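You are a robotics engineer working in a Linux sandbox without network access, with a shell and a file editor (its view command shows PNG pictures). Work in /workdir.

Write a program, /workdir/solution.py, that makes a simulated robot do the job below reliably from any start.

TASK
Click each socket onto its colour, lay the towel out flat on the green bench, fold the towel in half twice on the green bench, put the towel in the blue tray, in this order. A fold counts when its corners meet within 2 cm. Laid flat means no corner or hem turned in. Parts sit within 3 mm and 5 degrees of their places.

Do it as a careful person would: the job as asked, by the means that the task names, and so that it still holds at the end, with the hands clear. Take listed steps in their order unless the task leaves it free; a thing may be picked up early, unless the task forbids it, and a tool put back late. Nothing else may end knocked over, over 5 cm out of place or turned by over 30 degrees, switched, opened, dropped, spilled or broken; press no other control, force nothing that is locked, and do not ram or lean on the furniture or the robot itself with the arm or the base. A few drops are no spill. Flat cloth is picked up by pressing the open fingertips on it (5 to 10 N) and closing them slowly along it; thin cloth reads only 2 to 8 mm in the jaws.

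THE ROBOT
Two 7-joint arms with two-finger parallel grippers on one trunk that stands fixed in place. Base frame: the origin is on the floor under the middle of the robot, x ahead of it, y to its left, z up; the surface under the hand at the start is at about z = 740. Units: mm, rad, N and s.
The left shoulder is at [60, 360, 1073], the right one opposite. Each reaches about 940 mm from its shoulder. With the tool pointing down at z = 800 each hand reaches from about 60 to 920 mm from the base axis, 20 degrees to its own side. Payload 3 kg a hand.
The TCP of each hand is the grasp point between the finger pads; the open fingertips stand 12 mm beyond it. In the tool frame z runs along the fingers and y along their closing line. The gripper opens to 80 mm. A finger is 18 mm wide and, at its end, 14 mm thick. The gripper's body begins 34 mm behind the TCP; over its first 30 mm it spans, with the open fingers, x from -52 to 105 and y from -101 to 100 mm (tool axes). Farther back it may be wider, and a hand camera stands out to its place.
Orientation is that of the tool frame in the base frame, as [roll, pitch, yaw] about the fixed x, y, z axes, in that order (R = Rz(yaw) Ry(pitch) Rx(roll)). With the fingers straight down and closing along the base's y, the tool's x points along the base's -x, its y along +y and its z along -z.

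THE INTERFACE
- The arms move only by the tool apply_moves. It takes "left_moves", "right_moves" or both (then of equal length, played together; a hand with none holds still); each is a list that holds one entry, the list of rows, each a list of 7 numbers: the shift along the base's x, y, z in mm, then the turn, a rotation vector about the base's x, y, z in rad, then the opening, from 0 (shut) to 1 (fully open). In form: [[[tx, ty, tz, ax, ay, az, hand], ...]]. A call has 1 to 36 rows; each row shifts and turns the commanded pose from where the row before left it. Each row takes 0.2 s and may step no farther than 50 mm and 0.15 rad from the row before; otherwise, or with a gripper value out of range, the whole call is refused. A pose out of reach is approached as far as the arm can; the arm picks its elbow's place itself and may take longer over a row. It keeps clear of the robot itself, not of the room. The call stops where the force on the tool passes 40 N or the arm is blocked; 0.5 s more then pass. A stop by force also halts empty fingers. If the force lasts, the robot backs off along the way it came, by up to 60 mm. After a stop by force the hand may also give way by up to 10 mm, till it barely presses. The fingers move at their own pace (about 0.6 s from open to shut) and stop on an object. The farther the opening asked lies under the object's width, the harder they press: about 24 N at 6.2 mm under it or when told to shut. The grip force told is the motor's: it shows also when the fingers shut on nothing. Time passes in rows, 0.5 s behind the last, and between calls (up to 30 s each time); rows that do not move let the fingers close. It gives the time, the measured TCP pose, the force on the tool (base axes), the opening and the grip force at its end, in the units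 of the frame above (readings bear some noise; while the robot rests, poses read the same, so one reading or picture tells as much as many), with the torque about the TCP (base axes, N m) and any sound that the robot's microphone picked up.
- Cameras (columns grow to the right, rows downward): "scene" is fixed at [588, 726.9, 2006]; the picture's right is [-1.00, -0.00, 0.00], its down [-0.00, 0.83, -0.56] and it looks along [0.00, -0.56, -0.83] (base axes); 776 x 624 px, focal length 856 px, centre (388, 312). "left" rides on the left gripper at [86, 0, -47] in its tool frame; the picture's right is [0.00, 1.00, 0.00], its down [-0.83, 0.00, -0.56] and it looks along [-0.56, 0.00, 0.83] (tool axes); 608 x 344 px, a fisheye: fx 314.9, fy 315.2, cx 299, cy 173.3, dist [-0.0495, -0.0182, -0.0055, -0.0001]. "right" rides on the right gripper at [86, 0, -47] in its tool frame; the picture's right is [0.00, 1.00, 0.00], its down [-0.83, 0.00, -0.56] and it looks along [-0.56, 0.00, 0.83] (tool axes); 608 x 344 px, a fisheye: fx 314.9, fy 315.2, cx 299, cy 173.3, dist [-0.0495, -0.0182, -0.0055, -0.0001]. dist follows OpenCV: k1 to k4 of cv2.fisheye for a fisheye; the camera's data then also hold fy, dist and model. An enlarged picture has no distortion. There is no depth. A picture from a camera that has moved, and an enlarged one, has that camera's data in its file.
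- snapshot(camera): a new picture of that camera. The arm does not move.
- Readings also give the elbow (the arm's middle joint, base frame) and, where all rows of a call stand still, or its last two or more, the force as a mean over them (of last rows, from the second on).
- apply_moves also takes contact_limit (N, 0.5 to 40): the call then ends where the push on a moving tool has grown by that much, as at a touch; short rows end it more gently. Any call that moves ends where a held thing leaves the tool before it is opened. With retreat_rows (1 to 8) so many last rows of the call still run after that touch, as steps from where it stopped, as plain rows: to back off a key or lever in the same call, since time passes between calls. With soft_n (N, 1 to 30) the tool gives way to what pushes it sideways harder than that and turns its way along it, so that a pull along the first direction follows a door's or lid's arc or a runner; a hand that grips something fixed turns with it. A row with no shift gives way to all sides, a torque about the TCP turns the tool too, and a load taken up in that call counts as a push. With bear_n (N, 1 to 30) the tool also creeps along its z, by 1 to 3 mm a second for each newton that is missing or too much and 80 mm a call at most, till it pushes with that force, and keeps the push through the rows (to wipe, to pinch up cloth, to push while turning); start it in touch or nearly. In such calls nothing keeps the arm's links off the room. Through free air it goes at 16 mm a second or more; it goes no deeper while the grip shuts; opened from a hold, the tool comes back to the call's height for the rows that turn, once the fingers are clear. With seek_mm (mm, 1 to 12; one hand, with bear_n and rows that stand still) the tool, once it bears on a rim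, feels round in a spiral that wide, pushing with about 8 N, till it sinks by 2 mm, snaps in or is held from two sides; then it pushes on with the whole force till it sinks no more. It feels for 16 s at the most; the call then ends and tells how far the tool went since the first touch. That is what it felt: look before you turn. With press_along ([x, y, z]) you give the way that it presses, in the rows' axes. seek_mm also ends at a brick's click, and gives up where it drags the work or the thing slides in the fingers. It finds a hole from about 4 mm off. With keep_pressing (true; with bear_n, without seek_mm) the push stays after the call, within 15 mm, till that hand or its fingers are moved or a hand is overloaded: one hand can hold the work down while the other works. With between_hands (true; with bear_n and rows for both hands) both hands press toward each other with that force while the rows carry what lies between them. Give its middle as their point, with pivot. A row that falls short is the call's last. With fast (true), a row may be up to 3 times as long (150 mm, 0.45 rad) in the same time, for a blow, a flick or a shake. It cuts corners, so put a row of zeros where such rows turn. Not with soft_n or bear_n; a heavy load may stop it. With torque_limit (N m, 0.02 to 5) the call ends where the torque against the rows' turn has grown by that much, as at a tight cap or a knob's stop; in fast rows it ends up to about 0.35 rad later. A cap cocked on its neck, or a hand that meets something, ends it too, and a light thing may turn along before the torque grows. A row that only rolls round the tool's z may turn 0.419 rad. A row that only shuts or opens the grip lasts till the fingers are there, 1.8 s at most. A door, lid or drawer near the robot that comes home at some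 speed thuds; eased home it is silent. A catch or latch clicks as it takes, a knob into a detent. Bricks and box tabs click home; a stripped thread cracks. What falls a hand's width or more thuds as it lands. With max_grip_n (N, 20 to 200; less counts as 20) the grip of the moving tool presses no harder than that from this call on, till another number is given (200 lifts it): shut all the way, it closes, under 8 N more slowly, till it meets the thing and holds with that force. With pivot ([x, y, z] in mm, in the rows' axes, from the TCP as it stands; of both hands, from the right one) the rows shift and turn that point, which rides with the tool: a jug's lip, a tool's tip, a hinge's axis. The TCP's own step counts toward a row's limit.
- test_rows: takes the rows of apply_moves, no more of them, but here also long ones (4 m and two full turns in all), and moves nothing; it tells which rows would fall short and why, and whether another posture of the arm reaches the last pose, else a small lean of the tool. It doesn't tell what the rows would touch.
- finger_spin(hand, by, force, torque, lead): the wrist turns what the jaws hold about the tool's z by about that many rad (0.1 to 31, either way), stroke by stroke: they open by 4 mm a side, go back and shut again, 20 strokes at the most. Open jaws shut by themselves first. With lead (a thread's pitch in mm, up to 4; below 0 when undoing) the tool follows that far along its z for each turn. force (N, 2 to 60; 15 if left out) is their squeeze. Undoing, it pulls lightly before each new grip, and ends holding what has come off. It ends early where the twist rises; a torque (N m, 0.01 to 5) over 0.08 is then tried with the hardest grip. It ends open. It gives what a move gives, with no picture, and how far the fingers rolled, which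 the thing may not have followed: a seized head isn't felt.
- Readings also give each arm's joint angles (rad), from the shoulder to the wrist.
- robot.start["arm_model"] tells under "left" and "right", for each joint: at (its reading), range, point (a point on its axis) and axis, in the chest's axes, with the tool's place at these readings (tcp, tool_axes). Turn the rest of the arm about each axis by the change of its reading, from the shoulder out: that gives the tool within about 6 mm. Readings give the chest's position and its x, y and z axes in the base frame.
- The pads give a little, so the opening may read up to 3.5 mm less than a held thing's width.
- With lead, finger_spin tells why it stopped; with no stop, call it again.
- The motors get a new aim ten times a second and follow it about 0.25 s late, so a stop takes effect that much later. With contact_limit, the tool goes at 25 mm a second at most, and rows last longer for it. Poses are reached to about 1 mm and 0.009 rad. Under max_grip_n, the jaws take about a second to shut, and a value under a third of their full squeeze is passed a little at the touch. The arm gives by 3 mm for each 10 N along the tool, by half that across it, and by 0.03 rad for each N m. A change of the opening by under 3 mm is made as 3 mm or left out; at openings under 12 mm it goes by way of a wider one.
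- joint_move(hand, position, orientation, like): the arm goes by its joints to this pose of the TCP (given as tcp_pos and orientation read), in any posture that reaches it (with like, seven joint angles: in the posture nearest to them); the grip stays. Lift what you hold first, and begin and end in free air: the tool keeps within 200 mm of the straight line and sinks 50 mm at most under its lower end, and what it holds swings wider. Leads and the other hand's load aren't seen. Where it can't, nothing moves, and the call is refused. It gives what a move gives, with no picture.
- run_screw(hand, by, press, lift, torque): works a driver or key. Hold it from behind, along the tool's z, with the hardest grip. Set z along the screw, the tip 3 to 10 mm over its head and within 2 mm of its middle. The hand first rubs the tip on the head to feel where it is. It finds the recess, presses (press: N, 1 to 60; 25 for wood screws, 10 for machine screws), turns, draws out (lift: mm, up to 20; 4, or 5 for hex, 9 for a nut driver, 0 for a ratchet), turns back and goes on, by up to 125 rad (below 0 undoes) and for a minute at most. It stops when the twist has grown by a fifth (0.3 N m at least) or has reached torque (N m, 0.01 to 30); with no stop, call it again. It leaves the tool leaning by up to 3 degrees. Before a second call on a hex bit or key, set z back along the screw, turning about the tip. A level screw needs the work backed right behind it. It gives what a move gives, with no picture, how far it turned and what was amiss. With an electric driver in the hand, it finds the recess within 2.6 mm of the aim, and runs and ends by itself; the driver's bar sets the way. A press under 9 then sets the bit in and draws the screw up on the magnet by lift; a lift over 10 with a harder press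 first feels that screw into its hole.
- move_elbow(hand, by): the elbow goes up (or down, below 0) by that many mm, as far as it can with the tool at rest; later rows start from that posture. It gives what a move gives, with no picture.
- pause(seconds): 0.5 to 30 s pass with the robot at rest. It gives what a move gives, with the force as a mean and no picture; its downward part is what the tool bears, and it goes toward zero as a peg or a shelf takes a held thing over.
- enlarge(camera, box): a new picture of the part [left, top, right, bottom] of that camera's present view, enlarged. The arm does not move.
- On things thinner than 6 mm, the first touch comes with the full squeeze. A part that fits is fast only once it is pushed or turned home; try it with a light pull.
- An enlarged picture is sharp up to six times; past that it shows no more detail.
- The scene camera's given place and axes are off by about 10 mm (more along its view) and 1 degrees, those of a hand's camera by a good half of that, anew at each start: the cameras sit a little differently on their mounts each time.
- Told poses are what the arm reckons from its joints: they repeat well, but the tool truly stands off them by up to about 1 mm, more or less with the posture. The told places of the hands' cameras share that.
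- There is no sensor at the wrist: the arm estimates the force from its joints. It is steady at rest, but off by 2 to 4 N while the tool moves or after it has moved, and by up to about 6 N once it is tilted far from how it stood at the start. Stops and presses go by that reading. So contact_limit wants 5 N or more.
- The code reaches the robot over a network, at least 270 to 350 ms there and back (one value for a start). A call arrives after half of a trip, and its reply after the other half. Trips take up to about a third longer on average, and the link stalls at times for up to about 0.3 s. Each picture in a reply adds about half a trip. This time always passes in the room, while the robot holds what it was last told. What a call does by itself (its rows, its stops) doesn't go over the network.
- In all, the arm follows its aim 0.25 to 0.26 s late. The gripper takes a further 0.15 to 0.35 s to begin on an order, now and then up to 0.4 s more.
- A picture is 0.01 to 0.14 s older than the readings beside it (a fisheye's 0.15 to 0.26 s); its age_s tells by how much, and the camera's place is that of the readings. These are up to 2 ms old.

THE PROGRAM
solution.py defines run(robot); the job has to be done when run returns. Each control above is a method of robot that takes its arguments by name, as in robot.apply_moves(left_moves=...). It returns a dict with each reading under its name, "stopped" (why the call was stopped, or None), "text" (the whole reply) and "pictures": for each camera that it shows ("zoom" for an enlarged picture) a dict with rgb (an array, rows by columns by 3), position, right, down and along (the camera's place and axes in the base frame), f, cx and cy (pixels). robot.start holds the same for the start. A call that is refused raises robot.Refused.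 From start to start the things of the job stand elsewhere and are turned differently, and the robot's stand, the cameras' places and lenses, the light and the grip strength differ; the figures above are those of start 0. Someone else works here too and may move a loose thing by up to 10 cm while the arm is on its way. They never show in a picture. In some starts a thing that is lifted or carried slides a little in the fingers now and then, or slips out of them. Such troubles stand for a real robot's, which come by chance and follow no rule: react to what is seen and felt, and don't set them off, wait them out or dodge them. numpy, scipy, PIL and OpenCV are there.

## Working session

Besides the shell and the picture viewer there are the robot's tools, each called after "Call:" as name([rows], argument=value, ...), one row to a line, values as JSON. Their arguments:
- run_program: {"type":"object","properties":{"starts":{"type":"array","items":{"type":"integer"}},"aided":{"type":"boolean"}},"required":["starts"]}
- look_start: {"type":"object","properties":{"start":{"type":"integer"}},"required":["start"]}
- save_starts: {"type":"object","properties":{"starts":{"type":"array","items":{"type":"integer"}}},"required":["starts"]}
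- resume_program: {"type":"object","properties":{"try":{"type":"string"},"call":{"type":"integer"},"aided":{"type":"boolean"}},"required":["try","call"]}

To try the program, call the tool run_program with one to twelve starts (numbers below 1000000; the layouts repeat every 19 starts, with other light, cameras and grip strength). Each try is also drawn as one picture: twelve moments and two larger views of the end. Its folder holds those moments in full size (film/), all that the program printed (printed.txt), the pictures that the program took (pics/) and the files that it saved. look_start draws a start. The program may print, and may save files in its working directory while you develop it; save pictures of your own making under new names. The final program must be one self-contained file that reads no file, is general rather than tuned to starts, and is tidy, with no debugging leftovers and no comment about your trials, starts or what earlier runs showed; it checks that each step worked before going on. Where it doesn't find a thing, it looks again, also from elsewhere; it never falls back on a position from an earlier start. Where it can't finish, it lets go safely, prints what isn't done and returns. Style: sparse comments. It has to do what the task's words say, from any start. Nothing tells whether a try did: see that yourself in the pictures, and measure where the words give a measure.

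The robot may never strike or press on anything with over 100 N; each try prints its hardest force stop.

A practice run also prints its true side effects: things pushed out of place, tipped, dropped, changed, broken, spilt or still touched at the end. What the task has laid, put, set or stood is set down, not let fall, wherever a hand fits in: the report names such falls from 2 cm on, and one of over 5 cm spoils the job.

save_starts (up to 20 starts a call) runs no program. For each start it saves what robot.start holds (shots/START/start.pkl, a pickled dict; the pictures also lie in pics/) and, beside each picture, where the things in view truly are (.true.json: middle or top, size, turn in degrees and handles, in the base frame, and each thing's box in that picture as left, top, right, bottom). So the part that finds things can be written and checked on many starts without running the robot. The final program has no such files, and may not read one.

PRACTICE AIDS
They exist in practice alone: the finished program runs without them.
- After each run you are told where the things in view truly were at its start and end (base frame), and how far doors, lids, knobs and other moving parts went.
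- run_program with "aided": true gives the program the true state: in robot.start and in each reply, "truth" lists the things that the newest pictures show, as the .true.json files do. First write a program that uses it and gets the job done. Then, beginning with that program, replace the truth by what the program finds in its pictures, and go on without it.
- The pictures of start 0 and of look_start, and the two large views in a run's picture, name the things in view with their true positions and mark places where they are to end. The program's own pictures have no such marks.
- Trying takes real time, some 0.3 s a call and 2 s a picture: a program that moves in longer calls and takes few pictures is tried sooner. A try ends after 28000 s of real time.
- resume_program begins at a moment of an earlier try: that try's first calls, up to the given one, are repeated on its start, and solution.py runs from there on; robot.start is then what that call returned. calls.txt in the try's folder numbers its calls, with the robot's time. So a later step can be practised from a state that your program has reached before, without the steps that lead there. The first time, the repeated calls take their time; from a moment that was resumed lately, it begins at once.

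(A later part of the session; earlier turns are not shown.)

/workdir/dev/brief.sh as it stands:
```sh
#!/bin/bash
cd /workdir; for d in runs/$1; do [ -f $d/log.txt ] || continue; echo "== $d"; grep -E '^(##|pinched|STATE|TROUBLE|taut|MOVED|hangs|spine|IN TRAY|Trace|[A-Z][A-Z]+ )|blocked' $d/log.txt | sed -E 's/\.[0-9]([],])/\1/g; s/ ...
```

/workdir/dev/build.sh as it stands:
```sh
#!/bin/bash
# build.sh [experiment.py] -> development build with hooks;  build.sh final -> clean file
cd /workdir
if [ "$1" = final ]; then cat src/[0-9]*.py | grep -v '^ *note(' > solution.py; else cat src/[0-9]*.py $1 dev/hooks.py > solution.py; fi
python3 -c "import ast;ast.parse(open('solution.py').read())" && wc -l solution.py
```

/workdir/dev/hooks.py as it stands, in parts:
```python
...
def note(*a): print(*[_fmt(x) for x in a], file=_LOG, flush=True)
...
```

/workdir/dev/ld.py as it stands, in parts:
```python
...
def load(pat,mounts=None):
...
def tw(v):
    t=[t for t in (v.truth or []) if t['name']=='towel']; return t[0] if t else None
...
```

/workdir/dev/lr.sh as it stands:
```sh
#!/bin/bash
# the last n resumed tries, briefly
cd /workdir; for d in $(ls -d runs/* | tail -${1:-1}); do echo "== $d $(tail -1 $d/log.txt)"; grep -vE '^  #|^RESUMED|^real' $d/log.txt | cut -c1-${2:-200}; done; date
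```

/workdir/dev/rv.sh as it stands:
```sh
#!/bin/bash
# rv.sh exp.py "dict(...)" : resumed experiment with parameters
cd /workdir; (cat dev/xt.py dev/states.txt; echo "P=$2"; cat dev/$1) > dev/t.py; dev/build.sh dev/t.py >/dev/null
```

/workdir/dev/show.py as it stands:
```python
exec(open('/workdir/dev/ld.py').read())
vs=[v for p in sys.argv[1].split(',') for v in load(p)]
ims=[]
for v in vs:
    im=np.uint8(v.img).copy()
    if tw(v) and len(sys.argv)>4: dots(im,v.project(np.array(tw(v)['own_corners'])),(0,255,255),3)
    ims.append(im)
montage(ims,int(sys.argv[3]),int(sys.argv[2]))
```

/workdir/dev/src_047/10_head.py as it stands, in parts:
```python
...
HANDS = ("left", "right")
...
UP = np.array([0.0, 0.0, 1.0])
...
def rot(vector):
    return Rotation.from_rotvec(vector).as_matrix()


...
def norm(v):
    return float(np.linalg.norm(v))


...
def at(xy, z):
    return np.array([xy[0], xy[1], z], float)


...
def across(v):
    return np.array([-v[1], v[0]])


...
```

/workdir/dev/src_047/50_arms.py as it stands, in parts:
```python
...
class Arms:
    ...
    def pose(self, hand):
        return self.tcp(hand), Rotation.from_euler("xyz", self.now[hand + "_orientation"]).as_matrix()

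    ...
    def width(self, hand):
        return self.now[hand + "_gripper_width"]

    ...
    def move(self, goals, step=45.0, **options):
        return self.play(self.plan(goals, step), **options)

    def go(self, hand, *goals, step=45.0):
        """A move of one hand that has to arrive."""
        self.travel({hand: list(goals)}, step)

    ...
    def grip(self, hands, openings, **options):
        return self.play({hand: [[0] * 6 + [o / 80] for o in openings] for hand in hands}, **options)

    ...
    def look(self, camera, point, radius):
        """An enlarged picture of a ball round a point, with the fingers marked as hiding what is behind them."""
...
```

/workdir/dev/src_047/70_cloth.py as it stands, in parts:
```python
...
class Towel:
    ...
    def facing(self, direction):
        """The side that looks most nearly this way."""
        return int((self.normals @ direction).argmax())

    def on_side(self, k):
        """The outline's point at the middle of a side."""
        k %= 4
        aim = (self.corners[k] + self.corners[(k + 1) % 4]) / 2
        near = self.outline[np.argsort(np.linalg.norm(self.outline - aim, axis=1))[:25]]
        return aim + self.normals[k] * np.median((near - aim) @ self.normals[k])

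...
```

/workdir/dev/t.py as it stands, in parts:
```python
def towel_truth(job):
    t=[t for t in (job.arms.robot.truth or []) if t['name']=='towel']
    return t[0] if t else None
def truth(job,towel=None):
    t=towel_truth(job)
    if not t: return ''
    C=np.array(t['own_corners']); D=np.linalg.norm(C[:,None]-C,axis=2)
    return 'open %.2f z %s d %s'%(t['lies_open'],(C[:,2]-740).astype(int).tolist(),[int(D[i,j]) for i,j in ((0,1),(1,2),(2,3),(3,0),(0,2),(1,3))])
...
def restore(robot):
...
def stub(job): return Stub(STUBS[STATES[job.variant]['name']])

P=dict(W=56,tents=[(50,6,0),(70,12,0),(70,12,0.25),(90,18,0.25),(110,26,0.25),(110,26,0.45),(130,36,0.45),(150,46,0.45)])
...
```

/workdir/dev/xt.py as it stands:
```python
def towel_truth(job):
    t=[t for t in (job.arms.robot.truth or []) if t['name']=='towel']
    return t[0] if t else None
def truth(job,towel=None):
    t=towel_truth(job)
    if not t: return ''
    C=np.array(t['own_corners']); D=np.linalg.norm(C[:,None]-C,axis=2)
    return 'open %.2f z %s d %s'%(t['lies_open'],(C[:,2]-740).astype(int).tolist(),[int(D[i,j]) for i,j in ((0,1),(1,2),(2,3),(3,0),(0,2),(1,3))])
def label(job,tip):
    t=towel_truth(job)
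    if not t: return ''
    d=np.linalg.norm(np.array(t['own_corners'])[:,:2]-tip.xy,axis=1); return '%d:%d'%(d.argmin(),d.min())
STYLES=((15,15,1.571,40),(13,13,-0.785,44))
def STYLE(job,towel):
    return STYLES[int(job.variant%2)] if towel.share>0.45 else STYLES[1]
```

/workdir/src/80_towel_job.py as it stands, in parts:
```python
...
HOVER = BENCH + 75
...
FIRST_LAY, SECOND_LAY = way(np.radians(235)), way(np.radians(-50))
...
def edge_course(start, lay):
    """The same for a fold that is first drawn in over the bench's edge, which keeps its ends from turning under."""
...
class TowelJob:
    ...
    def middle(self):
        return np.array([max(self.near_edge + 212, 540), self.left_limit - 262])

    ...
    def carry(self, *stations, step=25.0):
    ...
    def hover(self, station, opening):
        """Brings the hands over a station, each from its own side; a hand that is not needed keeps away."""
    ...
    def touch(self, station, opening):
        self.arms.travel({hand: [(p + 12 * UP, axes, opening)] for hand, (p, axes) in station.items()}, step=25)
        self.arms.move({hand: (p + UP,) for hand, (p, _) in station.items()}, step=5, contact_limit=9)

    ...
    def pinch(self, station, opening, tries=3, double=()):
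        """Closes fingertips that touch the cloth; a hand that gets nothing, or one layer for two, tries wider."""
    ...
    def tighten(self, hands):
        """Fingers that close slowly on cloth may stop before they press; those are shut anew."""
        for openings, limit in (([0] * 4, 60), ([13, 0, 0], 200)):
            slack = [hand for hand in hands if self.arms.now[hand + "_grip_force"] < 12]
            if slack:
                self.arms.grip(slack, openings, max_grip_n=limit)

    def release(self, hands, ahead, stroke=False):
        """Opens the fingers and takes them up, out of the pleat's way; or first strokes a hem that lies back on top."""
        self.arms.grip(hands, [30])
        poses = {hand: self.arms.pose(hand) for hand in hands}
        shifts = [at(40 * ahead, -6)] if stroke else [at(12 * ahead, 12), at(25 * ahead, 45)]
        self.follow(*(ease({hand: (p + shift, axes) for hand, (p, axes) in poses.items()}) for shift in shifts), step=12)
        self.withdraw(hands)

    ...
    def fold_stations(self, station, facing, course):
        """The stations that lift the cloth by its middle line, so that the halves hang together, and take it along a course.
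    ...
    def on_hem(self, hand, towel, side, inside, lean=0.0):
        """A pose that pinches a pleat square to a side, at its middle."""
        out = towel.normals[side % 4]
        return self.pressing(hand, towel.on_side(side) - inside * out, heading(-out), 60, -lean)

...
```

```bash
cd /workdir; dev/lr.sh; grep '^  #' runs/055*/log.txt | grep -v ' v0' | cut -c1-170; python3 dev/show.py '055*/v00*' 380 4
```

```text
== runs/055_start408 real time 145.72
VARIANT {'W': 56, 'tents': [(50, 6, 0), (70, 12, 0), (70, 12, 0.25), (90, 18, 0.25), (110, 26, 0.25), (110, 26, 0.45), (130, 36, 0.45), (150, 46, 0.45)]}
pinched (6.30)
hem [578.4,-46.9,743.0] out [0.58,0.81] right [476.6,-185.6,754.9]
50 6 0 open 0.46 z [2, 5, 4, 1] d [353, 5, 354, 3, 353, 354]
70 12 0 open 0.42 z [2, 5, 4, 1] d [334, 5, 336, 4, 334, 336]
70 12 0.25 open 0.39 z [2, 4, 3, 1] d [324, 5, 325, 4, 324, 325]
90 18 0.25 open 0.35 z [2, 3, 2, 1] d [296, 5, 297, 4, 296, 297]
110 26 0.25 open 0.29 z [2, 2, 1, 1] d [262, 4, 265, 4, 263, 264]
110 26 0.45 open 0.26 z [2, 2, 1, 1] d [241, 3, 243, 4, 242, 242]
130 36 0.45 open 0.21 z [2, 2, 1, 1] d [207, 4, 209, 4, 208, 208]
150 46 0.45 open 0.15 z [1, 2, 1, 1] d [159, 4, 161, 5, 159, 161]
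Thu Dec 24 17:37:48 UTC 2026
  #1 t=304 18  (l [607.5,-4.1,814.6] (-2 0 1) 51.80 0) (r [475.0,-186.4,813.7] (2 1 -2) 51.80 0)  
  #2 t=306 2  (r [475.9,-186.4,767.0] (1 1 -2) 56.00 0)  
  #3 t=307 3 {'contact_limit': 9} (r [475.8,-186.3,756.4] (2 0 -1) 56.00 0)  
  #4 t=317 11 {'bear_n': 7} (r [476.6,-185.6,754.5] (0 0 9) 7.70 5)  
  #5 t=318 4 {'max_grip_n': 60} (r [476.5,-185.6,754.5] (2 1 6) 7.70 4)  
  #6 t=330 3 {'max_grip_n': 200} (r [476.6,-185.6,754.9] (1 0 -1) 6.30 10)  
  #7 t=332 1  (l [607.6,-4.0,814.9] (-1 0 0) 79.80 0)  
  #8 t=333 4  (r [479.5,-181.2,800.7] (1 0 -2) 6.30 11)  
  #9 t=334 pause {'seconds': 0.5} (l [607.6,-4.0,814.9] (-1 0 0) 79.80 0) (r [479.7,-181.3,800.6] (1 0 -2) 6.30 11)  
  #11 t=336 2  (r [483.0,-175.5,825.0] (2 1 -2) 6.30 11)  
  #12 t=338 pause {'seconds': 0.5} (l [607.6,-4.0,814.9] (-1 0 0) 79.80 0) (r [483.1,-175.7,824.9] (2 1 -2) 6.30 11)  
  #14 t=339 2  (r [484.8,-176.3,825.5] (1 0 -2) 6.30 11)  
  #15 t=341 pause {'seconds': 0.5} (l [607.6,-4.1,814.8] (-1 0 0) 79.80 0) (r [484.4,-176.1,825.0] (1 0 -2) 6.30 11)  
  #17 t=342 2  (r [486.2,-170.8,844.5] (1 2 -2) 6.30 11)  
  #18 t=344 pause {'seconds': 0.5} (l [607.6,-4.0,814.9] (-1 0 0) 79.80 0) (r [486.3,-170.8,844.6] (1 2 -2) 6.30 11)  
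  #20 t=346 2  (r [491.5,-163.9,864.7] (1 1 -2) 6.30 11)  
  #21 t=347 pause {'seconds': 0.5} (l [607.6,-4.0,814.9] (-1 0 0) 79.80 0) (r [491.6,-164.1,864.6] (1 1 -2) 6.30 11)  
  #23 t=349 2  (r [492.2,-164.2,865.7] (3 0 -3) 6.30 10)  
  #24 t=350 pause {'seconds': 0.5} (l [607.6,-4.0,814.9] (-1 0 0) 79.80 0) (r [491.9,-164.5,865.3] (3 0 -3) 6.30 11)  
  #26 t=352 2  (r [497.6,-156.4,884.9] (1 1 -3) 6.30 12)  
  #27 t=353 pause {'seconds': 0.5} (l [607.7,-4.0,814.9] (-1 0 0) 79.80 0) (r [497.7,-156.5,885.0] (1 1 -3) 6.30 11)  
  #29 t=355 2  (r [503.0,-148.6,904.4] (1 0 -4) 6.30 11)  
  #30 t=356 pause {'seconds': 0.5} (l [607.6,-4.0,814.9] (-1 0 0) 79.80 0) (r [502.8,-148.4,904.7] (1 0 -3) 6.30 11)  
```

View /workdir/dev/v.png

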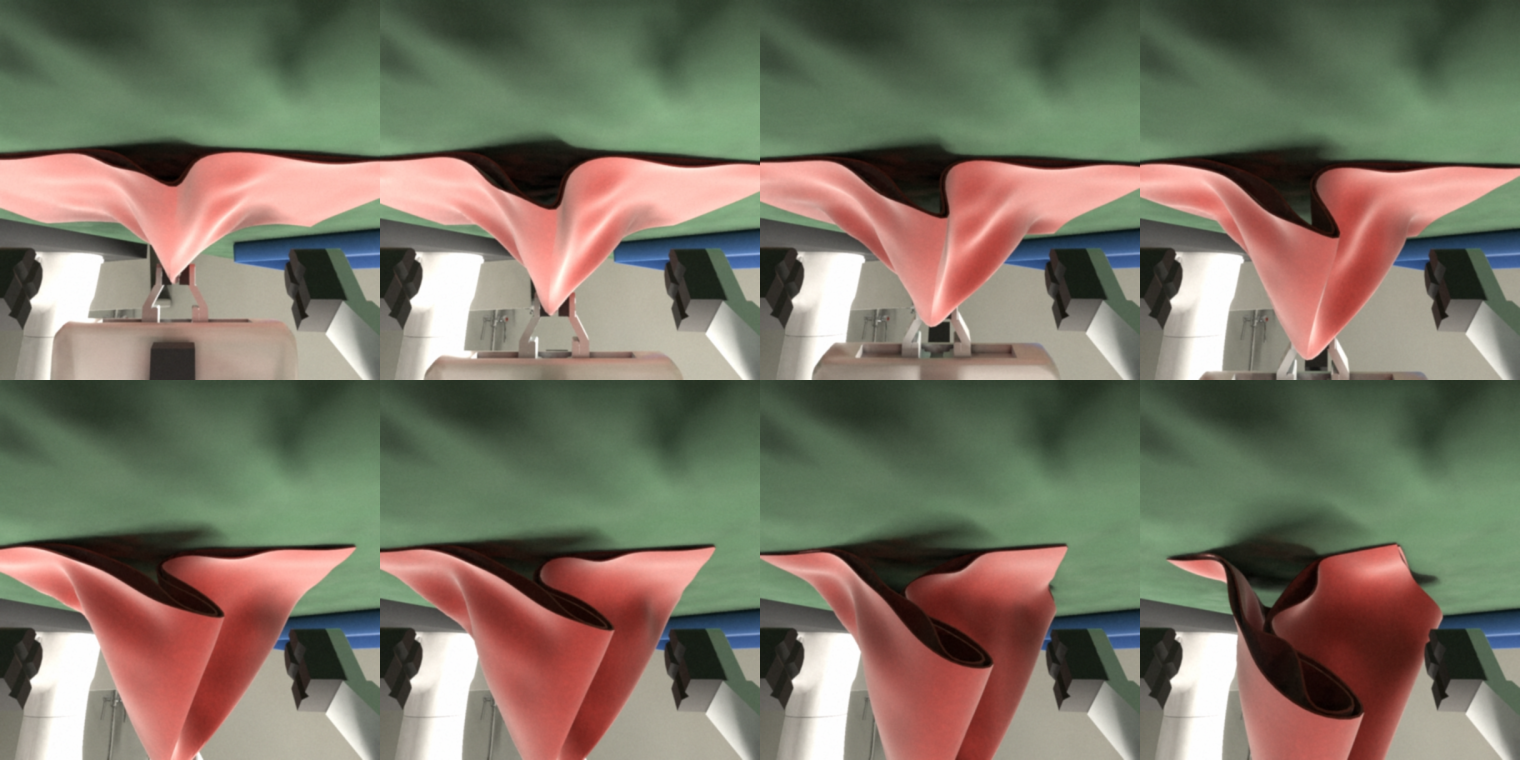

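```bash
cd /workdir; cat > dev/x24.py <<'E'
def f2(job,strip,P):
    arms=job.arms; spine=strip.facing(FIRST_LAY); out=strip.normals[(spine+2)%4]
    station={"left": job.on_hem("left", strip, spine + 2, P['L'], 0.2), "right": job.on_hem("right", strip, spine, 9, 0.06)}
    course = edge_course(np.array([job.near_edge - 38, job.middle[1] + 137]), SECOND_LAY)
    stations = job.fold_stations(station, strip.normals[(spine + 1) % 4], course)
    hem=at(strip.on_side(spine+2),743); hinge=at(across(out),0); V=P['V']
    job.hover({'left':(station['left'][0]+at(30*out,0),station['left'][1]),'right':station['right']},52)
    job.touch({'right':station['right']},P['W']); job.pinch({'right':station['right']},P['W'],double=['right'])
    p,axes=arms.pose('right'); q=station['left'][0]
    arms.move({'right':(p+at(P['i']*out,P['h']),rot(-P['t']*hinge)@axes),'left':(None,None,V)},step=15); arms.look('left',hem+15*UP,60)
    arms.go('left',(at(q,HOVER),),(q+20*UP,),(q+P['z']*UP,),step=15); arms.look('left',hem+15*UP,50)
    arms.grip(['left'],[*np.arange(V,0,-P.get('dw',8)),0,0,0]); job.tighten(['left']); arms.look('left',hem+15*UP,50)
    note('pinched both',[arms.width(h) for h in HANDS])
    job.carry(*stations[:1]); arms.look("scene", at(strip.middle, 830), 200); note("hangs", [arms.width(hand) for hand in HANDS], truth(job))
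    C=np.array(towel_truth(job)['own_corners'])
    if P.get('lay',0) and np.linalg.norm(C[:,None]-C,axis=2).max()<75:
        job.carry(*stations[1:9]); job.carry(*stations[9:], step=20); job.release(HANDS, SECOND_LAY)
        arms.look('scene',at(job.middle,745),200); note('PACKET',truth(job)); C=np.array(towel_truth(job)['own_corners'])[:,:2]; C-=C.mean(0); note('u',C@-SECOND_LAY,'v',C@across(SECOND_LAY))
def run(robot):
    arms,job=restore(robot); note('VARIANT',P)
    f2(job,stub(job),P)
E
dev/rv.sh x24.py "dict(W=56,L=14,V=76,h=68,i=11,t=0.05,z=6,lay=1)"
```

```text
(no output)
```

Call:
resume_program(try="050_start408", call=127, aided=true)

```text
start 408: the program ran to its end; ended at 365 s after 23 calls; force stops 0; side effects: towel tray was pushed out of place; picture: runs/056_start408/film.png
truly, at the start (base frame, mm): socket rail middle [515.0, 162.0, 763.0], turned -90.0 degrees; banded socket middle [601.0, 255.0, 768.0], turned -66.0 degrees; banded socket middle [554.0, 277.0, 768.0], turned -36.0 degrees; banded socket middle [400.0, 320.0, 756.0], turned -65.0 degrees; banded socket middle [564.0, 229.0, 768.0], turned 78.0 degrees; banded socket middle [351.0, 224.0, 768.0], turned -71.0 degrees; banded socket middle [345.0, 343.0, 752.0], turned 11.0 degrees; banded socket middle [349.0, 269.0, 768.0], turned -40.0 degrees; banded socket middle [439.0, 229.0, 768.0], turned 147.0 degrees; towel middle [526.0, -78.0, 761.0], its own corners [[551.0, -105.0, 741.0], [603.0, -1.0, 745.0], [491.0, -9.0, 741.0], [490.0, -201.0, 741.0]], 22% lying open; green bench top [720.0, -110.0, 740.0], turned -90.0 degrees; towel tray top [498.0, -428.0, 744.0], turned -95.0 degrees; socket board middle [515.0, 220.0, 746.0], turned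 -90.0 degrees; blue tray middle [498.0, -428.0, 755.0], turned -95.0 degrees
truly, at the end (base frame, mm): socket rail middle [515.0, 162.0, 763.0], turned -90.0 degrees; banded socket middle [601.0, 255.0, 768.0], turned -66.0 degrees; banded socket middle [554.0, 277.0, 768.0], turned -36.0 degrees; banded socket middle [400.0, 320.0, 756.0], turned -65.0 degrees; banded socket middle [564.0, 229.0, 768.0], turned 78.0 degrees; banded socket middle [351.0, 224.0, 768.0], turned -71.0 degrees; banded socket middle [345.0, 343.0, 752.0], turned 11.0 degrees; banded socket middle [349.0, 269.0, 768.0], turned -40.0 degrees; banded socket middle [439.0, 229.0, 768.0], turned 147.0 degrees; towel middle [539.0, -103.0, 744.0], its own corners [[571.0, 16.0, 741.0], [569.0, 19.0, 747.0], [563.0, 20.0, 746.0], [563.0, 19.0, 741.0]], 27% lying open; green bench top [720.0, -110.0, 740.0], turned -90.0 degrees; towel tray top [560.0, -519.0, 744.0], turned -90.0 degrees; blue tray middle [560.0, -519.0, 755.0], turned -90.0 degrees; socket board middle [515.0, 220.0, 746.0], turned -90.0 degrees
```

```bash
cd /workdir; dev/lr.sh; python3 dev/show.py '056*/v00*' 380 4
```

```text
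== runs/056_start408 real time 201.27
VARIANT {'W': 56, 'L': 14, 'V': 76, 'h': 68, 'i': 11, 't': 0.05, 'z': 6, 'lay': 1}
pinched (6.30)
pinched both (6.60 6.30)
hangs (6.60 6.30) open 0.06 z [46, 51, 43, 46] d [60, 16, 31, 14, 45, 45]
PACKET open 0.27 z [1, 7, 6, 1] d [7, 6, 5, 8, 10, 8]
u [-4.8,-1.2,3.4,2.6] v [1.84,2.24,-1.72,-2.36]
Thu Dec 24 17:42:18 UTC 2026
```

View /workdir/dev/v.png

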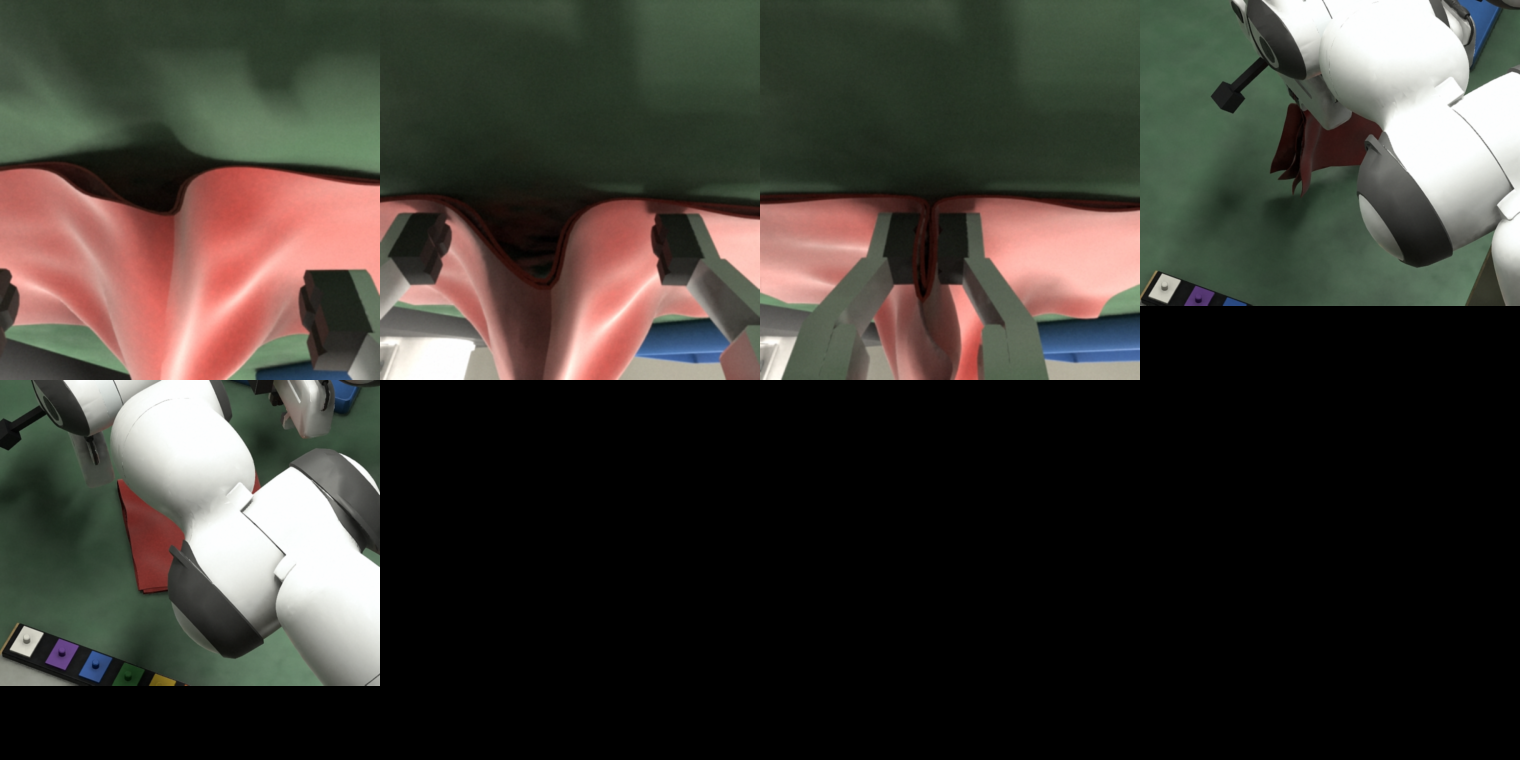

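```bash
cd /workdir; cat > dev/q.py <<'E'
exec(open('/workdir/dev/ld.py').read())
for run,a,b in (('050_start405',74,81),('050_start417',70,77),('049_start18',1,9)):
    for v in load(run+'/v*'):
        n=int(os.path.basename(v.name)[1:4])
        if a<=n<=b and tw(v):
            C=np.array(tw(v)['own_corners']); print(run,os.path.basename(v.name),C.astype(int).tolist(),np.round(v.now['right_tcp_pos']))
E
python3 dev/q.py; grep -A14 '## tow' runs/050_start417/log.txt | cut -c1-200; grep -h VARIANT runs/04[4-9]*/log.txt;  python3 dev/show.py '050_start417/v07[3-7]*,049_start18/v00*' 380 4
```

```text
050_start405 v074_views_round.pkl [[553, -25, 741], [550, -18, 745], [544, -18, 744], [545, -19, 741]] [ 418. -324. 1107.]
050_start405 v075_views_round.pkl [[553, -25, 741], [550, -18, 745], [544, -18, 744], [545, -19, 741]] [ 679. -308. 1106.]
050_start405 v076_views_round.pkl [[553, -25, 741], [550, -18, 745], [544, -18, 744], [545, -19, 741]] [ 679. -308. 1106.]
050_start405 v077_overlook.pkl [[553, -25, 741], [550, -18, 745], [544, -18, 744], [545, -19, 741]] [ 545. -573. 1086.]
050_start405 v078_genexpr.pkl [[553, -25, 741], [550, -18, 745], [544, -18, 744], [545, -19, 741]] [ 564. -196.  815.]
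050_start405 v079_scoop.pkl [[545, -27, 741], [540, -21, 745], [535, -21, 744], [536, -22, 741]] [ 549. -175.  756.]
050_start405 v080_overlook.pkl [[625, -438, 745], [611, -448, 752], [618, -438, 752], [620, -436, 747]] [ 355. -616. 1012.]
050_start405 v081_overlook.pkl [[625, -438, 745], [611, -448, 752], [618, -438, 752], [620, -436, 747]] [ 719. -698. 1012.]
050_start417 v070_views_round.pkl [[501, -38, 741], [505, -43, 744], [490, -34, 745], [489, -35, 744]] [ 420. -340. 1106.]
050_start417 v071_views_round.pkl [[501, -38, 741], [505, -43, 744], [490, -34, 745], [489, -35, 744]] [ 679. -324. 1106.]
050_start417 v072_views_round.pkl [[501, -38, 741], [505, -43, 744], [490, -34, 745], [489, -35, 744]] [ 679. -324. 1106.]
050_start417 v073_overlook.pkl [[501, -38, 741], [505, -43, 744], [490, -34, 745], [489, -35, 744]] [ 546. -589. 1085.]
050_start417 v074_genexpr.pkl [[501, -38, 741], [505, -43, 744], [490, -34, 745], [489, -35, 744]] [ 512. -212.  814.]
050_start417 v075_scoop.pkl [[489, -27, 741], [491, -33, 745], [478, -24, 745], [477, -25, 743]] [ 496. -188.  755.]
050_start417 v076_overlook.pkl [[651, -460, 745], [654, -485, 747], [647, -462, 750], [644, -459, 750]] [ 357. -634. 1012.]
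050_start417 v077_overlook.pkl [[651, -460, 745], [654, -485, 747], [647, -462, 750], [644, -459, 750]] [ 718. -714. 1010.]
049_start18 v001_tow.pkl [[512, -31, 743], [513, -24, 744], [517, -24, 746], [525, -33, 741]] [ 525. -180.  756.]
049_start18 v002_tow.pkl [[512, -31, 743], [513, -24, 744], [517, -24, 746], [525, -33, 741]] [ 525. -180.  756.]
049_start18 v003_tow.pkl [[643, -407, 742], [648, -408, 744], [651, -407, 747], [648, -408, 741]] [ 561. -512.  810.]
049_start18 v004_overlook.pkl [[655, -522, 747], [660, -522, 748], [662, -524, 749], [659, -522, 745]] [ 359. -637. 1012.]
049_start18 v005_overlook.pkl [[655, -522, 747], [660, -522, 748], [662, -524, 749], [659, -522, 745]] [ 720. -717. 1013.]
## tow
  #246 t=631 13  (l [400.3,559.3,1070.2] (-2 0 0) 65.50 0) (r [511.5,-212.5,814.1] (1 0 -1) 65.90 0)  
  #247 v074_genexpr right
  #248 t=633 2  (r [511.4,-212.6,766.6] (-1 0 -1) 65.90 0)  
  #249 t=635 3 {'contact_limit': 9} (r [511.7,-212.0,755.6] (0 0 1) 65.90 0)  
  #250 t=640 21 {'bear_n': 14} (r [495.5,-188.1,755.0] (3 -4 14) 13.40 35)  
  #251 v075_scoop scene
spine 13.40 14 v075_scoop open 0.22 z [1, 5, 5, 3] d [7, 15, 2, 12, 12, 16]
  #252 t=647 26  (r [559.0,-613.7,762.3] (1 0 -1) 7.60 34)  
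  #253 t=649 1  (r [559.0,-613.7,762.3] (1 0 -1) 29.60 0)  
  #254 t=650 3  (r [558.5,-613.3,859.4] (1 1 -1) 29.60 0)  
  #255 t=652 7  (r [356.8,-633.8,1012.4] (0 0 -1) 80.00 0)  
  #256 v076_overlook right
  #257 t=658 19  (r [717.8,-713.6,1009.6] (0 0 -1) 80.00 0)  
  #258 v077_overlook right
VARIANT 6 {'L': 0, 'P': 2, 'D': 70}
VARIANT 7 {'L': 1, 'P': 3, 'D': 70}
VARIANT 8 {'L': 2, 'P': 0, 'D': 70}
VARIANT 9 {'L': 3, 'P': 1, 'D': 70}
VARIANT 10 {'L': 4, 'P': 3, 'D': 70}
VARIANT 0 {'L': 0, 'P': 0, 'D': 70}
VARIANT 1 {'L': 1, 'P': 1, 'D': 70}
VARIANT 11 {'L': 5, 'P': 1, 'D': 70}
VARIANT 2 {'L': 2, 'P': 2, 'D': 70}
VARIANT 3 {'L': 3, 'P': 3, 'D': 70}
VARIANT 4 {'L': 4, 'P': 2, 'D': 70}
VARIANT 5 {'L': 5, 'P': 0, 'D': 70}
VARIANT {'kind': 'roll', 'S': 19, 'E': 11, 'roll': 0.25}
VARIANT {'W': 66, 'N': 8, 'tilt': 0.04, 'go': 1}
```

View /workdir/dev/v.png

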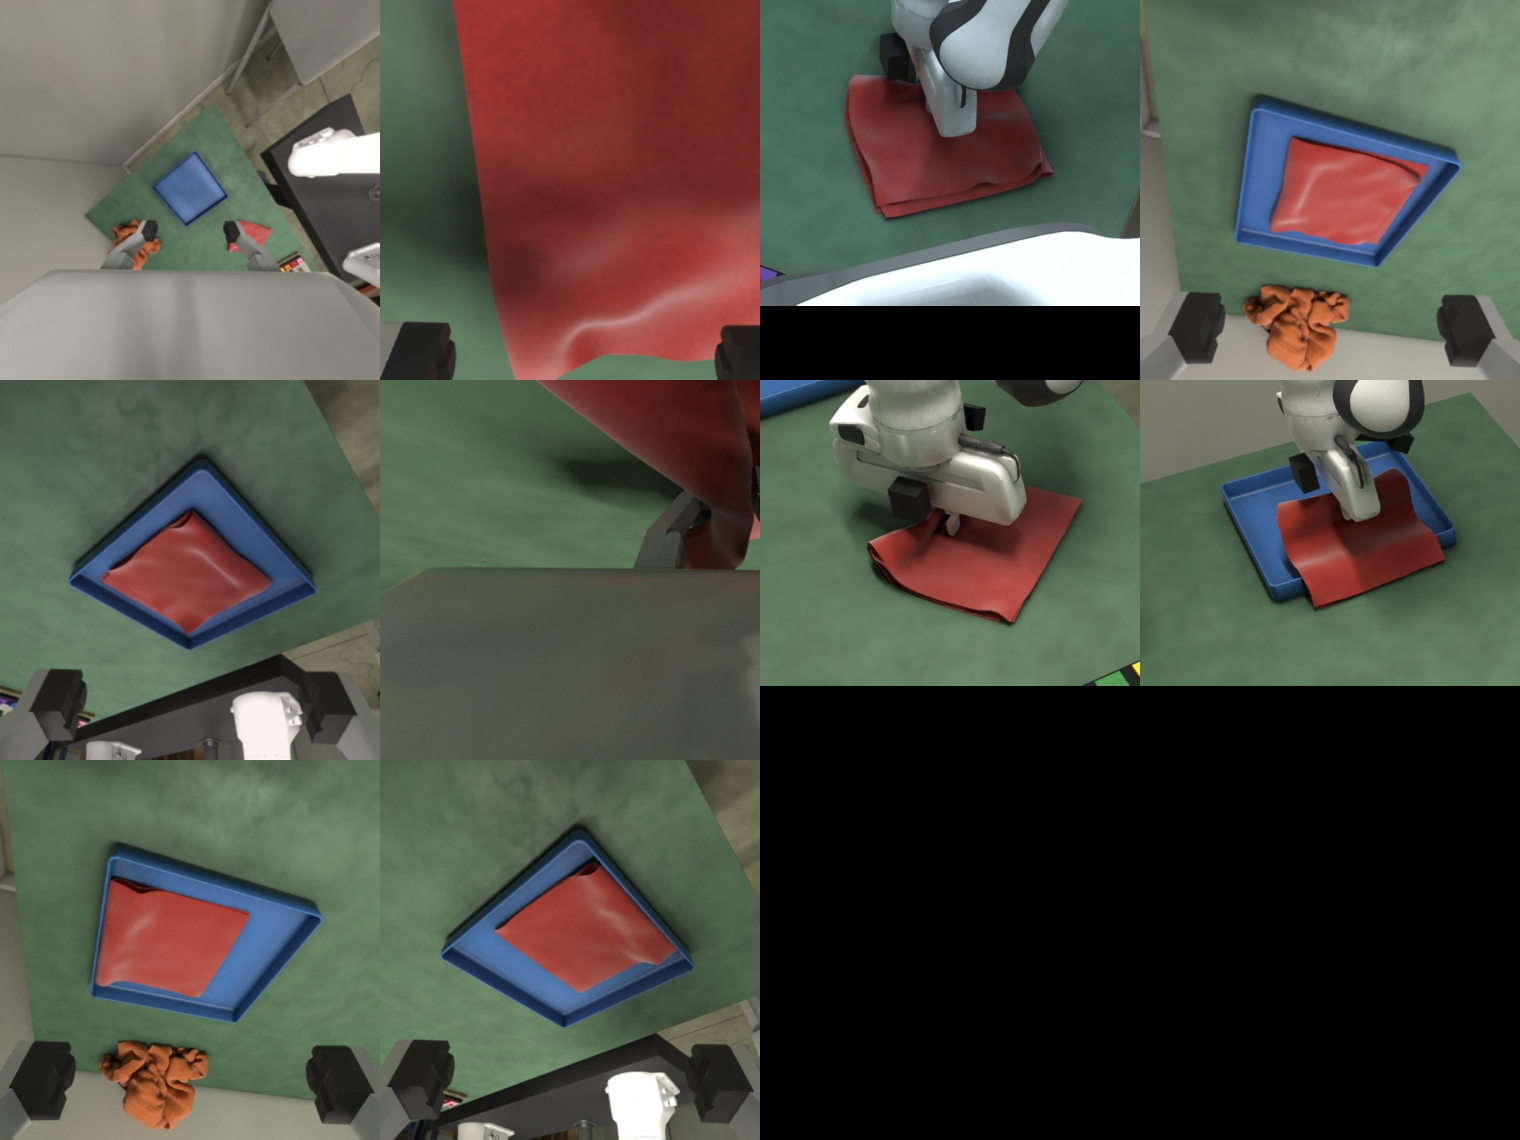

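```bash
cd /workdir; for s in 409 416; do echo == $s; grep -vE '^  #|^pinched|^tray|^wall|^track|^spotted|^board|^rail|^straight' runs/050_start$s/log.txt | sed -E 's/\.[0-9]+([],) ])/\1/g' | cut -c1-150; done; grep -h '^bench' runs/050*/log.txt runs/047*/log.txt | awk '{print $2}' | sort | uniq -c
```

```text
== 409
bench 254 57.26
STATE 0 open 0 z [1, 1, 1, 13] d [166, 135, 325, 253, 149, 410] [387,182,366,195] [70,78,30,17] [53,57,10,51] [0,0,62,20]
## by one right [464,-85] 0 1:1
STATE 0 open 0 z [1, 2, 1, 1] d [372, 211, 217, 256, 181, 399] [358,321,354,320] [23,190,21,13] [134,134,7,30] [16,0,5,2]
## spread 1 (([496,-2] 0 3:56) ([688,-234] 0 0:2))
taut 271 (3 2)
STATE 0 open 0 z [1, 5, 4, 1] d [374, 371, 303, 314, 526, 427] [372,376,368,357] [2,2,1,46] [2,1,39,40] [5,7,1,0]
## spread -1 (([416,27] 1 2:1) ([370,-338] 1 1:2))
taut 232 (2 2)
STATE 0 open 0 z [1, 3, 1, 1] d [288, 317, 373, 369, 520, 420] [366,380,322,355] [1,14,2,8] [3,3,1,12] [5,5,4,20]
## spread -1 (([390,-52] 1 3:1) ([401,-419] 1 0:3))
taut 218 (2 2)
STATE 0 open 0 z [1, 4, 1, 2] d [376, 371, 309, 314, 524, 435] [375,373,370,367] [2,5,5,47] [2,2,31,34] [5,5,2,0]
## spread -1 (([392,3] 1 2:2) ([375,-365] 1 1:2))
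taut 225 (2 3)
STATE 0 open 0 z [1, 1, 1, 1] d [375, 335, 374, 367, 519, 507] [376,373,350,365] [12,4,11,1] [4,3,10,2] [4,1,2,6]
## spread -1 (([397,-29] 1 3:1) ([382,-392] 1 0:2))
taut 216 (2 2)
STATE 0 open 0 z [1, 7, 1, 1] d [374, 368, 370, 341, 522, 505] [377,371,364,371] [3,8,5,19] [2,2,7,3] [4,8,4,2]
STATE 0 open 0 z [1, 7, 1, 1] d [374, 368, 370, 341, 522, 505] [376,371,365,371] [3,8,6,19] [3,2,7,4] [5,8,4,2]
STATE 0 open 0 z [1, 7, 1, 1] d [374, 368, 370, 341, 522, 505] [377,371,364,371] [3,8,5,19] [2,2,8,3] [5,8,3,2]
## spread -1 (([418,21] 1 2:2) ([376,-342] 1 1:3))
taut 223 (3 2)
STATE 0 open 0 z [1, 1, 1, 1] d [375, 347, 373, 366, 525, 507] [379,366,360,372] [12,5,9,0] [3,2,3,3] [5,2,4,2]
## spread -1 (([400,-30] 1 3:2) ([382,-393] 1 0:2))
taut 217 (2 2)
STATE 0 open 0 z [1, 13, 1, 1] d [373, 365, 371, 348, 524, 507] [372,370,366,371] [2,7,3,15] [2,1,5,3] [4,16,4,1]
## sweep left [758,-20] 15.69
STATE 1 open 0 z [1, 13, 1, 6] d [373, 365, 375, 357, 524, 516] [372,367,366,376] [2,7,2,7] [2,2,2,2] [4,15,3,7]
## spread -1 (([390,-0] 1 2:1) ([375,-363] 1 1:3))
taut 224 (3 2)
STATE 0 open 0 z [1, 1, 1, 1] d [376, 347, 373, 368, 528, 507] [378,366,359,373] [10,6,8,0] [2,3,1,2] [6,2,4,2]
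## spread -1 (([403,-30] 1 3:2) ([382,-395] 1 0:2))
taut 219 (2 2)
STATE 0 open 0 z [1, 14, 1, 1] d [373, 370, 340, 329, 522, 474] [380,371,342,372] [7,8,5,27] [2,2,26,27] [4,17,4,12]
## spread 1 (([705,-42] 0 3:42) ([742,-385] 0 0:2))
taut 228 (3 3)
STATE 0 open 0 z [1, 14, 1, 1] d [375, 372, 355, 338, 526, 491] [377,376,356,367] [5,7,2,22] [4,1,8,6] [4,15,2,6]
## spread -1 (([407,23] 1 2:1) ([368,-343] 1 1:2))
taut 223 (2 2)
STATE 0 open 0 z [1, 1, 1, 1] d [377, 344, 373, 367, 527, 506] [379,365,357,374] [11,3,8,1] [4,3,3,5] [5,3,3,2]
## spread -1 (([394,-37] 1 3:2) ([382,-403] 1 0:1))
taut 220 (2 2)
STATE 0 open 0 z [1, 13, 1, 1] d [372, 352, 329, 325, 516, 456] [363,371,327,374] [9,6,3,23] [2,1,2,27] [3,16,4,17]
## spread -1 (([409,18] 1 2:1) ([368,-329] 1 1:3))
taut 210 (2 2)
STATE 0 open 0 z [1, 6, 3, 1] d [307, 304, 364, 369, 528, 408] [376,361,364,373] [13,5,44,2] [3,22,25,10] [7,4,1,7]
## spread -1 (([418,-25] 1 3:2) ([371,-386] 1 0:2))
taut 218 (3 2)
STATE 1 open 0 z [1, 9, 1, 13] d [374, 367, 373, 356, 526, 514] [374,371,368,373] [2,7,2,10] [2,2,3,3] [6,11,1,15]
TIME UP
real time 1759.35
== 416
bench 306 216.23
STATE 0 open 0 z [1, 2, 1, 1] d [124, 115, 219, 125, 134, 248] [211,177,230,118] [6,30,24,4] [17,10,18,13] [67,24,1,17]
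## spread 1 (([618,81] 0 1:4) ([538,-153] 0 3:1))
taut 397 (2 2)
STATE 0 open 0 z [1, 22, 3, 1] d [232, 365, 294, 294, 138, 462] [368,329,380,329] [1,1,21,199] [1,4,141,141] [15,2,1,0]
## spread -1 (([700,189] 0 1:29) ([465,-89] 0 2:37))
taut 281 (2 3)
STATE 0 open 0 z [1, 1, 6, 1] d [374, 354, 358, 376, 514, 519] [379,355,348,375] [5,7,4,1] [3,1,1,2] [0,1,17,3]
## spread -1 (([392,149] 1 0:1) ([398,-223] 1 3:2))
taut 230 (1 2)
STATE 0 open 0 z [25, 1, 1, 1] d [362, 333, 373, 331, 496, 494] [354,338,382,339] [1,1,4,11] [1,1,2,7] [37,0,0,2]
## spread -1 (([371,111] 1 1:1) ([373,-222] 1 2:0))
taut 199 (2 1)
STATE 0 open 0 z [1, 2, 1, 21] d [279, 252, 360, 172, 471, 266] [200,387,346,378] [3,2,29,82] [33,23,57,55] [0,5,1,0]
## spread -1 (([371,-125] 0 3:73) ([705,-203] 0 2:2))
taut 315 (3 1)
STATE 0 open 0 z [1, 1, 1, 1] d [350, 375, 359, 197, 500, 385] [357,389,374,247] [10,5,11,1] [8,5,11,19] [15,0,2,24]
## spread -1 (([377,-109] 0 1:1) ([735,-218] 0 2:2))
taut 280 (2 2)
STATE 1 open 0 z [5, 17, 1, 1] d [367, 362, 361, 374, 514, 521] [378,376,365,370] [4,5,10,3] [2,2,2,0] [1,0,8,15]
## spread -1 (([375,152] 1 0:1) ([355,-217] 1 3:3))
taut 221 (1 2)
STATE 0 open 0 z [2, 3, 10, 5] d [370, 362, 366, 347, 512, 511] [373,365,371,354] [2,2,9,2] [1,2,1,4] [5,5,9,7]
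## spread -1 (([369,106] 1 1:3) ([396,-250] 1 2:2))
taut 212 (2 2)
STATE 0 open 0 z [1, 1, 4, 1] d [332, 315, 370, 373, 508, 471] [362,389,379,308] [2,14,5,11] [12,2,5,9] [29,0,0,11]
## spread -1 (([408,146] 0 0:1) ([402,-226] 0 3:1))
taut 288 (2 3)
STATE 0 open 0 z [1, 1, 5, 14] d [363, 373, 368, 337, 502, 516] [379,376,345,368] [9,8,2,3] [4,1,4,2] [3,4,14,24]
## spread -1 (([393,156] 1 1:2) ([371,-212] 1 2:2))
taut 226 (3 1)
STATE 0 open 0 z [5, 22, 1, 1] d [365, 354, 367, 329, 507, 493] [336,378,360,366] [3,1,14,7] [1,1,4,1] [1,1,6,20]
## spread 1 (([742,130] 0 1:2) ([725,-219] 0 2:2))
taut 206 (2 3)
STATE 0 open 0 z [1, 18, 1, 1] d [365, 342, 371, 371, 512, 512] [376,373,350,368] [7,4,5,3] [2,2,12,1] [0,0,5,16]
## spread -1 (([377,149] 1 0:1) ([369,-218] 1 3:1))
taut 221 (2 2)
STATE 0 open 0 z [1, 1, 7, 15] d [374, 371, 363, 347, 517, 512] [374,376,368,363] [8,5,6,7] [1,1,2,14] [4,1,4,15]
## spread -1 (([378,114] 1 1:1) ([405,-252] 1 2:4))
taut 235 (3 1)
STATE 1 open 0 z [1, 17, 1, 1] d [361, 363, 371, 371, 520, 517] [377,378,362,367] [8,4,5,1] [2,1,5,1] [3,0,4,17]
## spread -1 (([386,169] 1 0:1) ([348,-198] 1 3:1))
taut 222 (2 2)
STATE 0 open 0 z [22, 1, 6, 1] d [310, 372, 339, 334, 473, 484] [338,380,340,352] [4,3,9,13] [1,1,10,1] [18,3,3,29]
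TIME UP
real time 1805.77
      6 254.00
      3 256.00
      1 258.00
      2 260.00
      1 262.00
      4 306.00
      1 308.00
      2 352.00
      4 354.00
```

```bash
cd /workdir; for s in 381 383 393 396 398; do echo == $s; grep -E '^found|^TROUBLE|^board|^rail|^##|^stands' runs/047_start$s/log.txt | awk '/no way/{if(!n++){print p1; print p2; print p3; print}} {p1=p2;p2=p3;p3=$0} /^rail/{print}' | cut -c1-140; grep -c 'no way' runs/047_start$s/log.txt; done; sed -n 1,60p src/30_rail.py; cat dev/dry.py | head -50
```

```text
== 381
rail [508.2,73.9,766.0] [-0.0,0.0,57.3] 2848 [-0.48,0.44,0.21,0.04,0.34,0.07] [0.05,-3.52,0.92,0.2,0.47,-0.32] 0.59
TROUBLE the socket is not on its stud
board [460.2,157.8] 7.50 0.70
found orange [291.1,241.6,748.7] [-0.26,0.97,0.0] 0.56
TROUBLE no way to take the orange socket
7
== 383
rail [464.7,111.0,765.9] [0.0,0.7,57.3] 2691 [0.5,0.7,4.1,0.4,-0.1,-0.2] [-3.16,-0.88,-3.55,0.38,-0.48,-0.09] 0.56
## yellow [442.2,226.7,774.0] [0.0,-0.0,0.0,-0.29]
## red [570.0,193.2,774.0] [0.0,-0.0,0.0,-0.29]
## pink [504.0,252.7,774.0] [0.0,-0.0,0.0,-0.29]
TROUBLE no way to take the orange socket
7
== 393
rail [566.2,266.6,766.0] [-0.0,0.1,57.3] 2995 [1.9,6.3,-1.0,0.3,-0.2,0.5] [3.5,-4.4,1.9,0.7,0.3,0.6] 0.65
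## blue [547.3,406.9,774.0] [0.0,-0.0,0.0,-0.29]
## yellow [665.6,349.9,774.0] [0.0,-0.0,0.0,-0.29]
## orange [732.3,360.9,774.0] [0.0,-0.0,0.0,-0.29]
TROUBLE no way to take the red socket
11
== 396
rail [450.7,213.5,766.0] [0.1,0.3,57.3] 2760 [-1.5,8.7,2.9,-0.1,-0.3,-0.5] [-0.14,-2.86,2.63,-0.3,0.74,-0.02] 0.70
found pink [379.7,307.5,752.0] [0.0,0.0,1.0] 0.66
found red [488.6,251.0,759.9] [-0.66,0.75,0.0] 0.56
## pink [379.7,307.5,774.0] [0.0,-0.0,0.0,-0.29]
TROUBLE no way to take the red socket
6
== 398
rail [464.5,111.5,766.0] [-0.0,0.3,57.3] 3129 [-0.5,-0.2,7.9,-0.3,0.1,0.3] [0.41,-2.26,1.21,-0.4,-0.14,0.04] 0.68
## yellow [341.7,186.2,774.0] [0.0,-0.0,0.0,-0.29]
## red [629.7,241.2,774.0] [0.0,-0.0,0.0,-0.29]
## pink [561.7,189.9,774.0] [0.0,-0.0,0.0,-0.29]
TROUBLE no way to take the orange socket
4
# ---------------------------------------------------------------- the rail

BOARD = BENCH + 12
PAD_LEVEL = BOARD + 14
STUDS = np.array([-143.0, -107, -70, -32, 8, 50, 94, 141])
STUD_HEIGHT = 9.3
PAD = np.array([13.4, 20.0])
RAIL = np.array([165.0, 25.0])


class Rail:
    """The middle of the pads' plane, and axes with x from pink to white."""

    def __init__(self, p, axes):
        self.p, self.axes = p, axes
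        self.up = axes[:, 2]

    def moved(self, change):
        return Rail(self.p + change[:3], rot(change[3:6]) @ self.axes)

    def place(self, local):
        return self.p + np.asarray(local) @ self.axes.T

    def seat(self, colour):
        return self.place([STUDS[colour], 0, 0])

    def outline(self, margin=0.0):
        return self.place(np.c_[SQUARE * (RAIL + margin), np.zeros(4)])[:, :2]

    def hull(self):
        return self.place(box_corners([*-RAIL, -13], [*RAIL, 1]))


def spot_rail(views, grid, headings):
    """The level rail that best matches the row of colours, and how many pads match."""
    maps, seen = 0, 0
    for view in views:
        rgb, free = view.flatten(grid, PAD_LEVEL)
        pads = [likeness(rgb, c) * free for c in range(8)]
        pads[7] *= ramp(rgb.min(2), 120, 170)
        maps, seen = maps + np.array(pads), seen + free
    maps = [blur(m / np.maximum(seen, 1), 7 / grid.cell) for m in maps]
    best = (-1, None, 0)
    for angle in headings:
        score = sum(cv2.warpAffine(m, np.c_[np.eye(2), -s * way(angle)[::-1] / grid.cell], grid.shape[::-1])
                    for m, s in zip(maps, STUDS))
        if score.max() > best[0]:
            best = (score.max(), grid.xy[np.unravel_index(score.argmax(), grid.shape)], angle)
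    return Rail(at(best[1], PAD_LEVEL), rot([0, 0, best[2]])), best[0]


def rail_match(views, rails):
    """How well rails match the pictures, from 0 to 1: coloured pads on a black ground."""
    pads = [[s + x, y, 0] for s in STUDS for x, y in SQUARE * (PAD - 2.5)]
    ground = [[s + x, y, 0] for s in STUDS for x, y in np.r_[SQUARE * (PAD + [2.5, -4]), SQUARE * (PAD + [-4, 2.5])]]
    points = np.array([rail.p for rail in rails])[:, None] + np.array(pads + ground) @ np.array([rail.axes.T for rail in rails])
    total = weight = 0
    for view in views:
        uv = view.project(points)
        rgb, free = view.sample(uv), view.sample(uv, view.free)
exec(open('/workdir/dev/mock.py').read())
log=[]
def note(*a): log.append(a)
for n in map(int,sys.argv[1:] or range(19)):
    job=make_job(n); print('layout',n,job.middle,job.near_edge,round(job.left_limit),job.tray.place.middle)
    def survey(poly):
        def f():
            job.views_round0(job.middle,350); return painted(poly)
        return f
    for off,ang in (((0,0),0),((20,0),0.1),((-20,0),-0.1)):
      try:
        sq=Rectangle(job.middle+off,ang,[187,187]).outline(); T=painted(sq)
        log.clear(); job.spread(T,False); print('   ',[l[:2] for l in log if '##' in l[0]]) if log[0][1]!=-1 else 0; job.spread(painted(Rectangle(job.middle+off,ang,[100,187]).outline()),True); job.survey=survey(sq); job.survey(); log.clear()
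        job.drag(T,np.array([80.,0]))
        for k in range(4):
            log.clear(); job.sweep(T,k)
            if not log: print('   no sweep',T.corners[k])
        job.survey=survey(Rectangle(np.array([max(job.near_edge+222,490),job.left_limit-240])+off,heading(FIRST_LAY)+ang/2,[93,187]).outline()); S=job.fold_once(T)
        job.survey=survey(Rectangle(np.array([job.near_edge+215,job.middle[1]+40])+off,heading(SECOND_LAY),[93,93]).outline()); P=job.fold_again(S)
        job.put_in_tray(P)
      except Trouble as e: print('   TROUBLE',off,e,[l[0] for l in log][-1:]); job.let_go()
```

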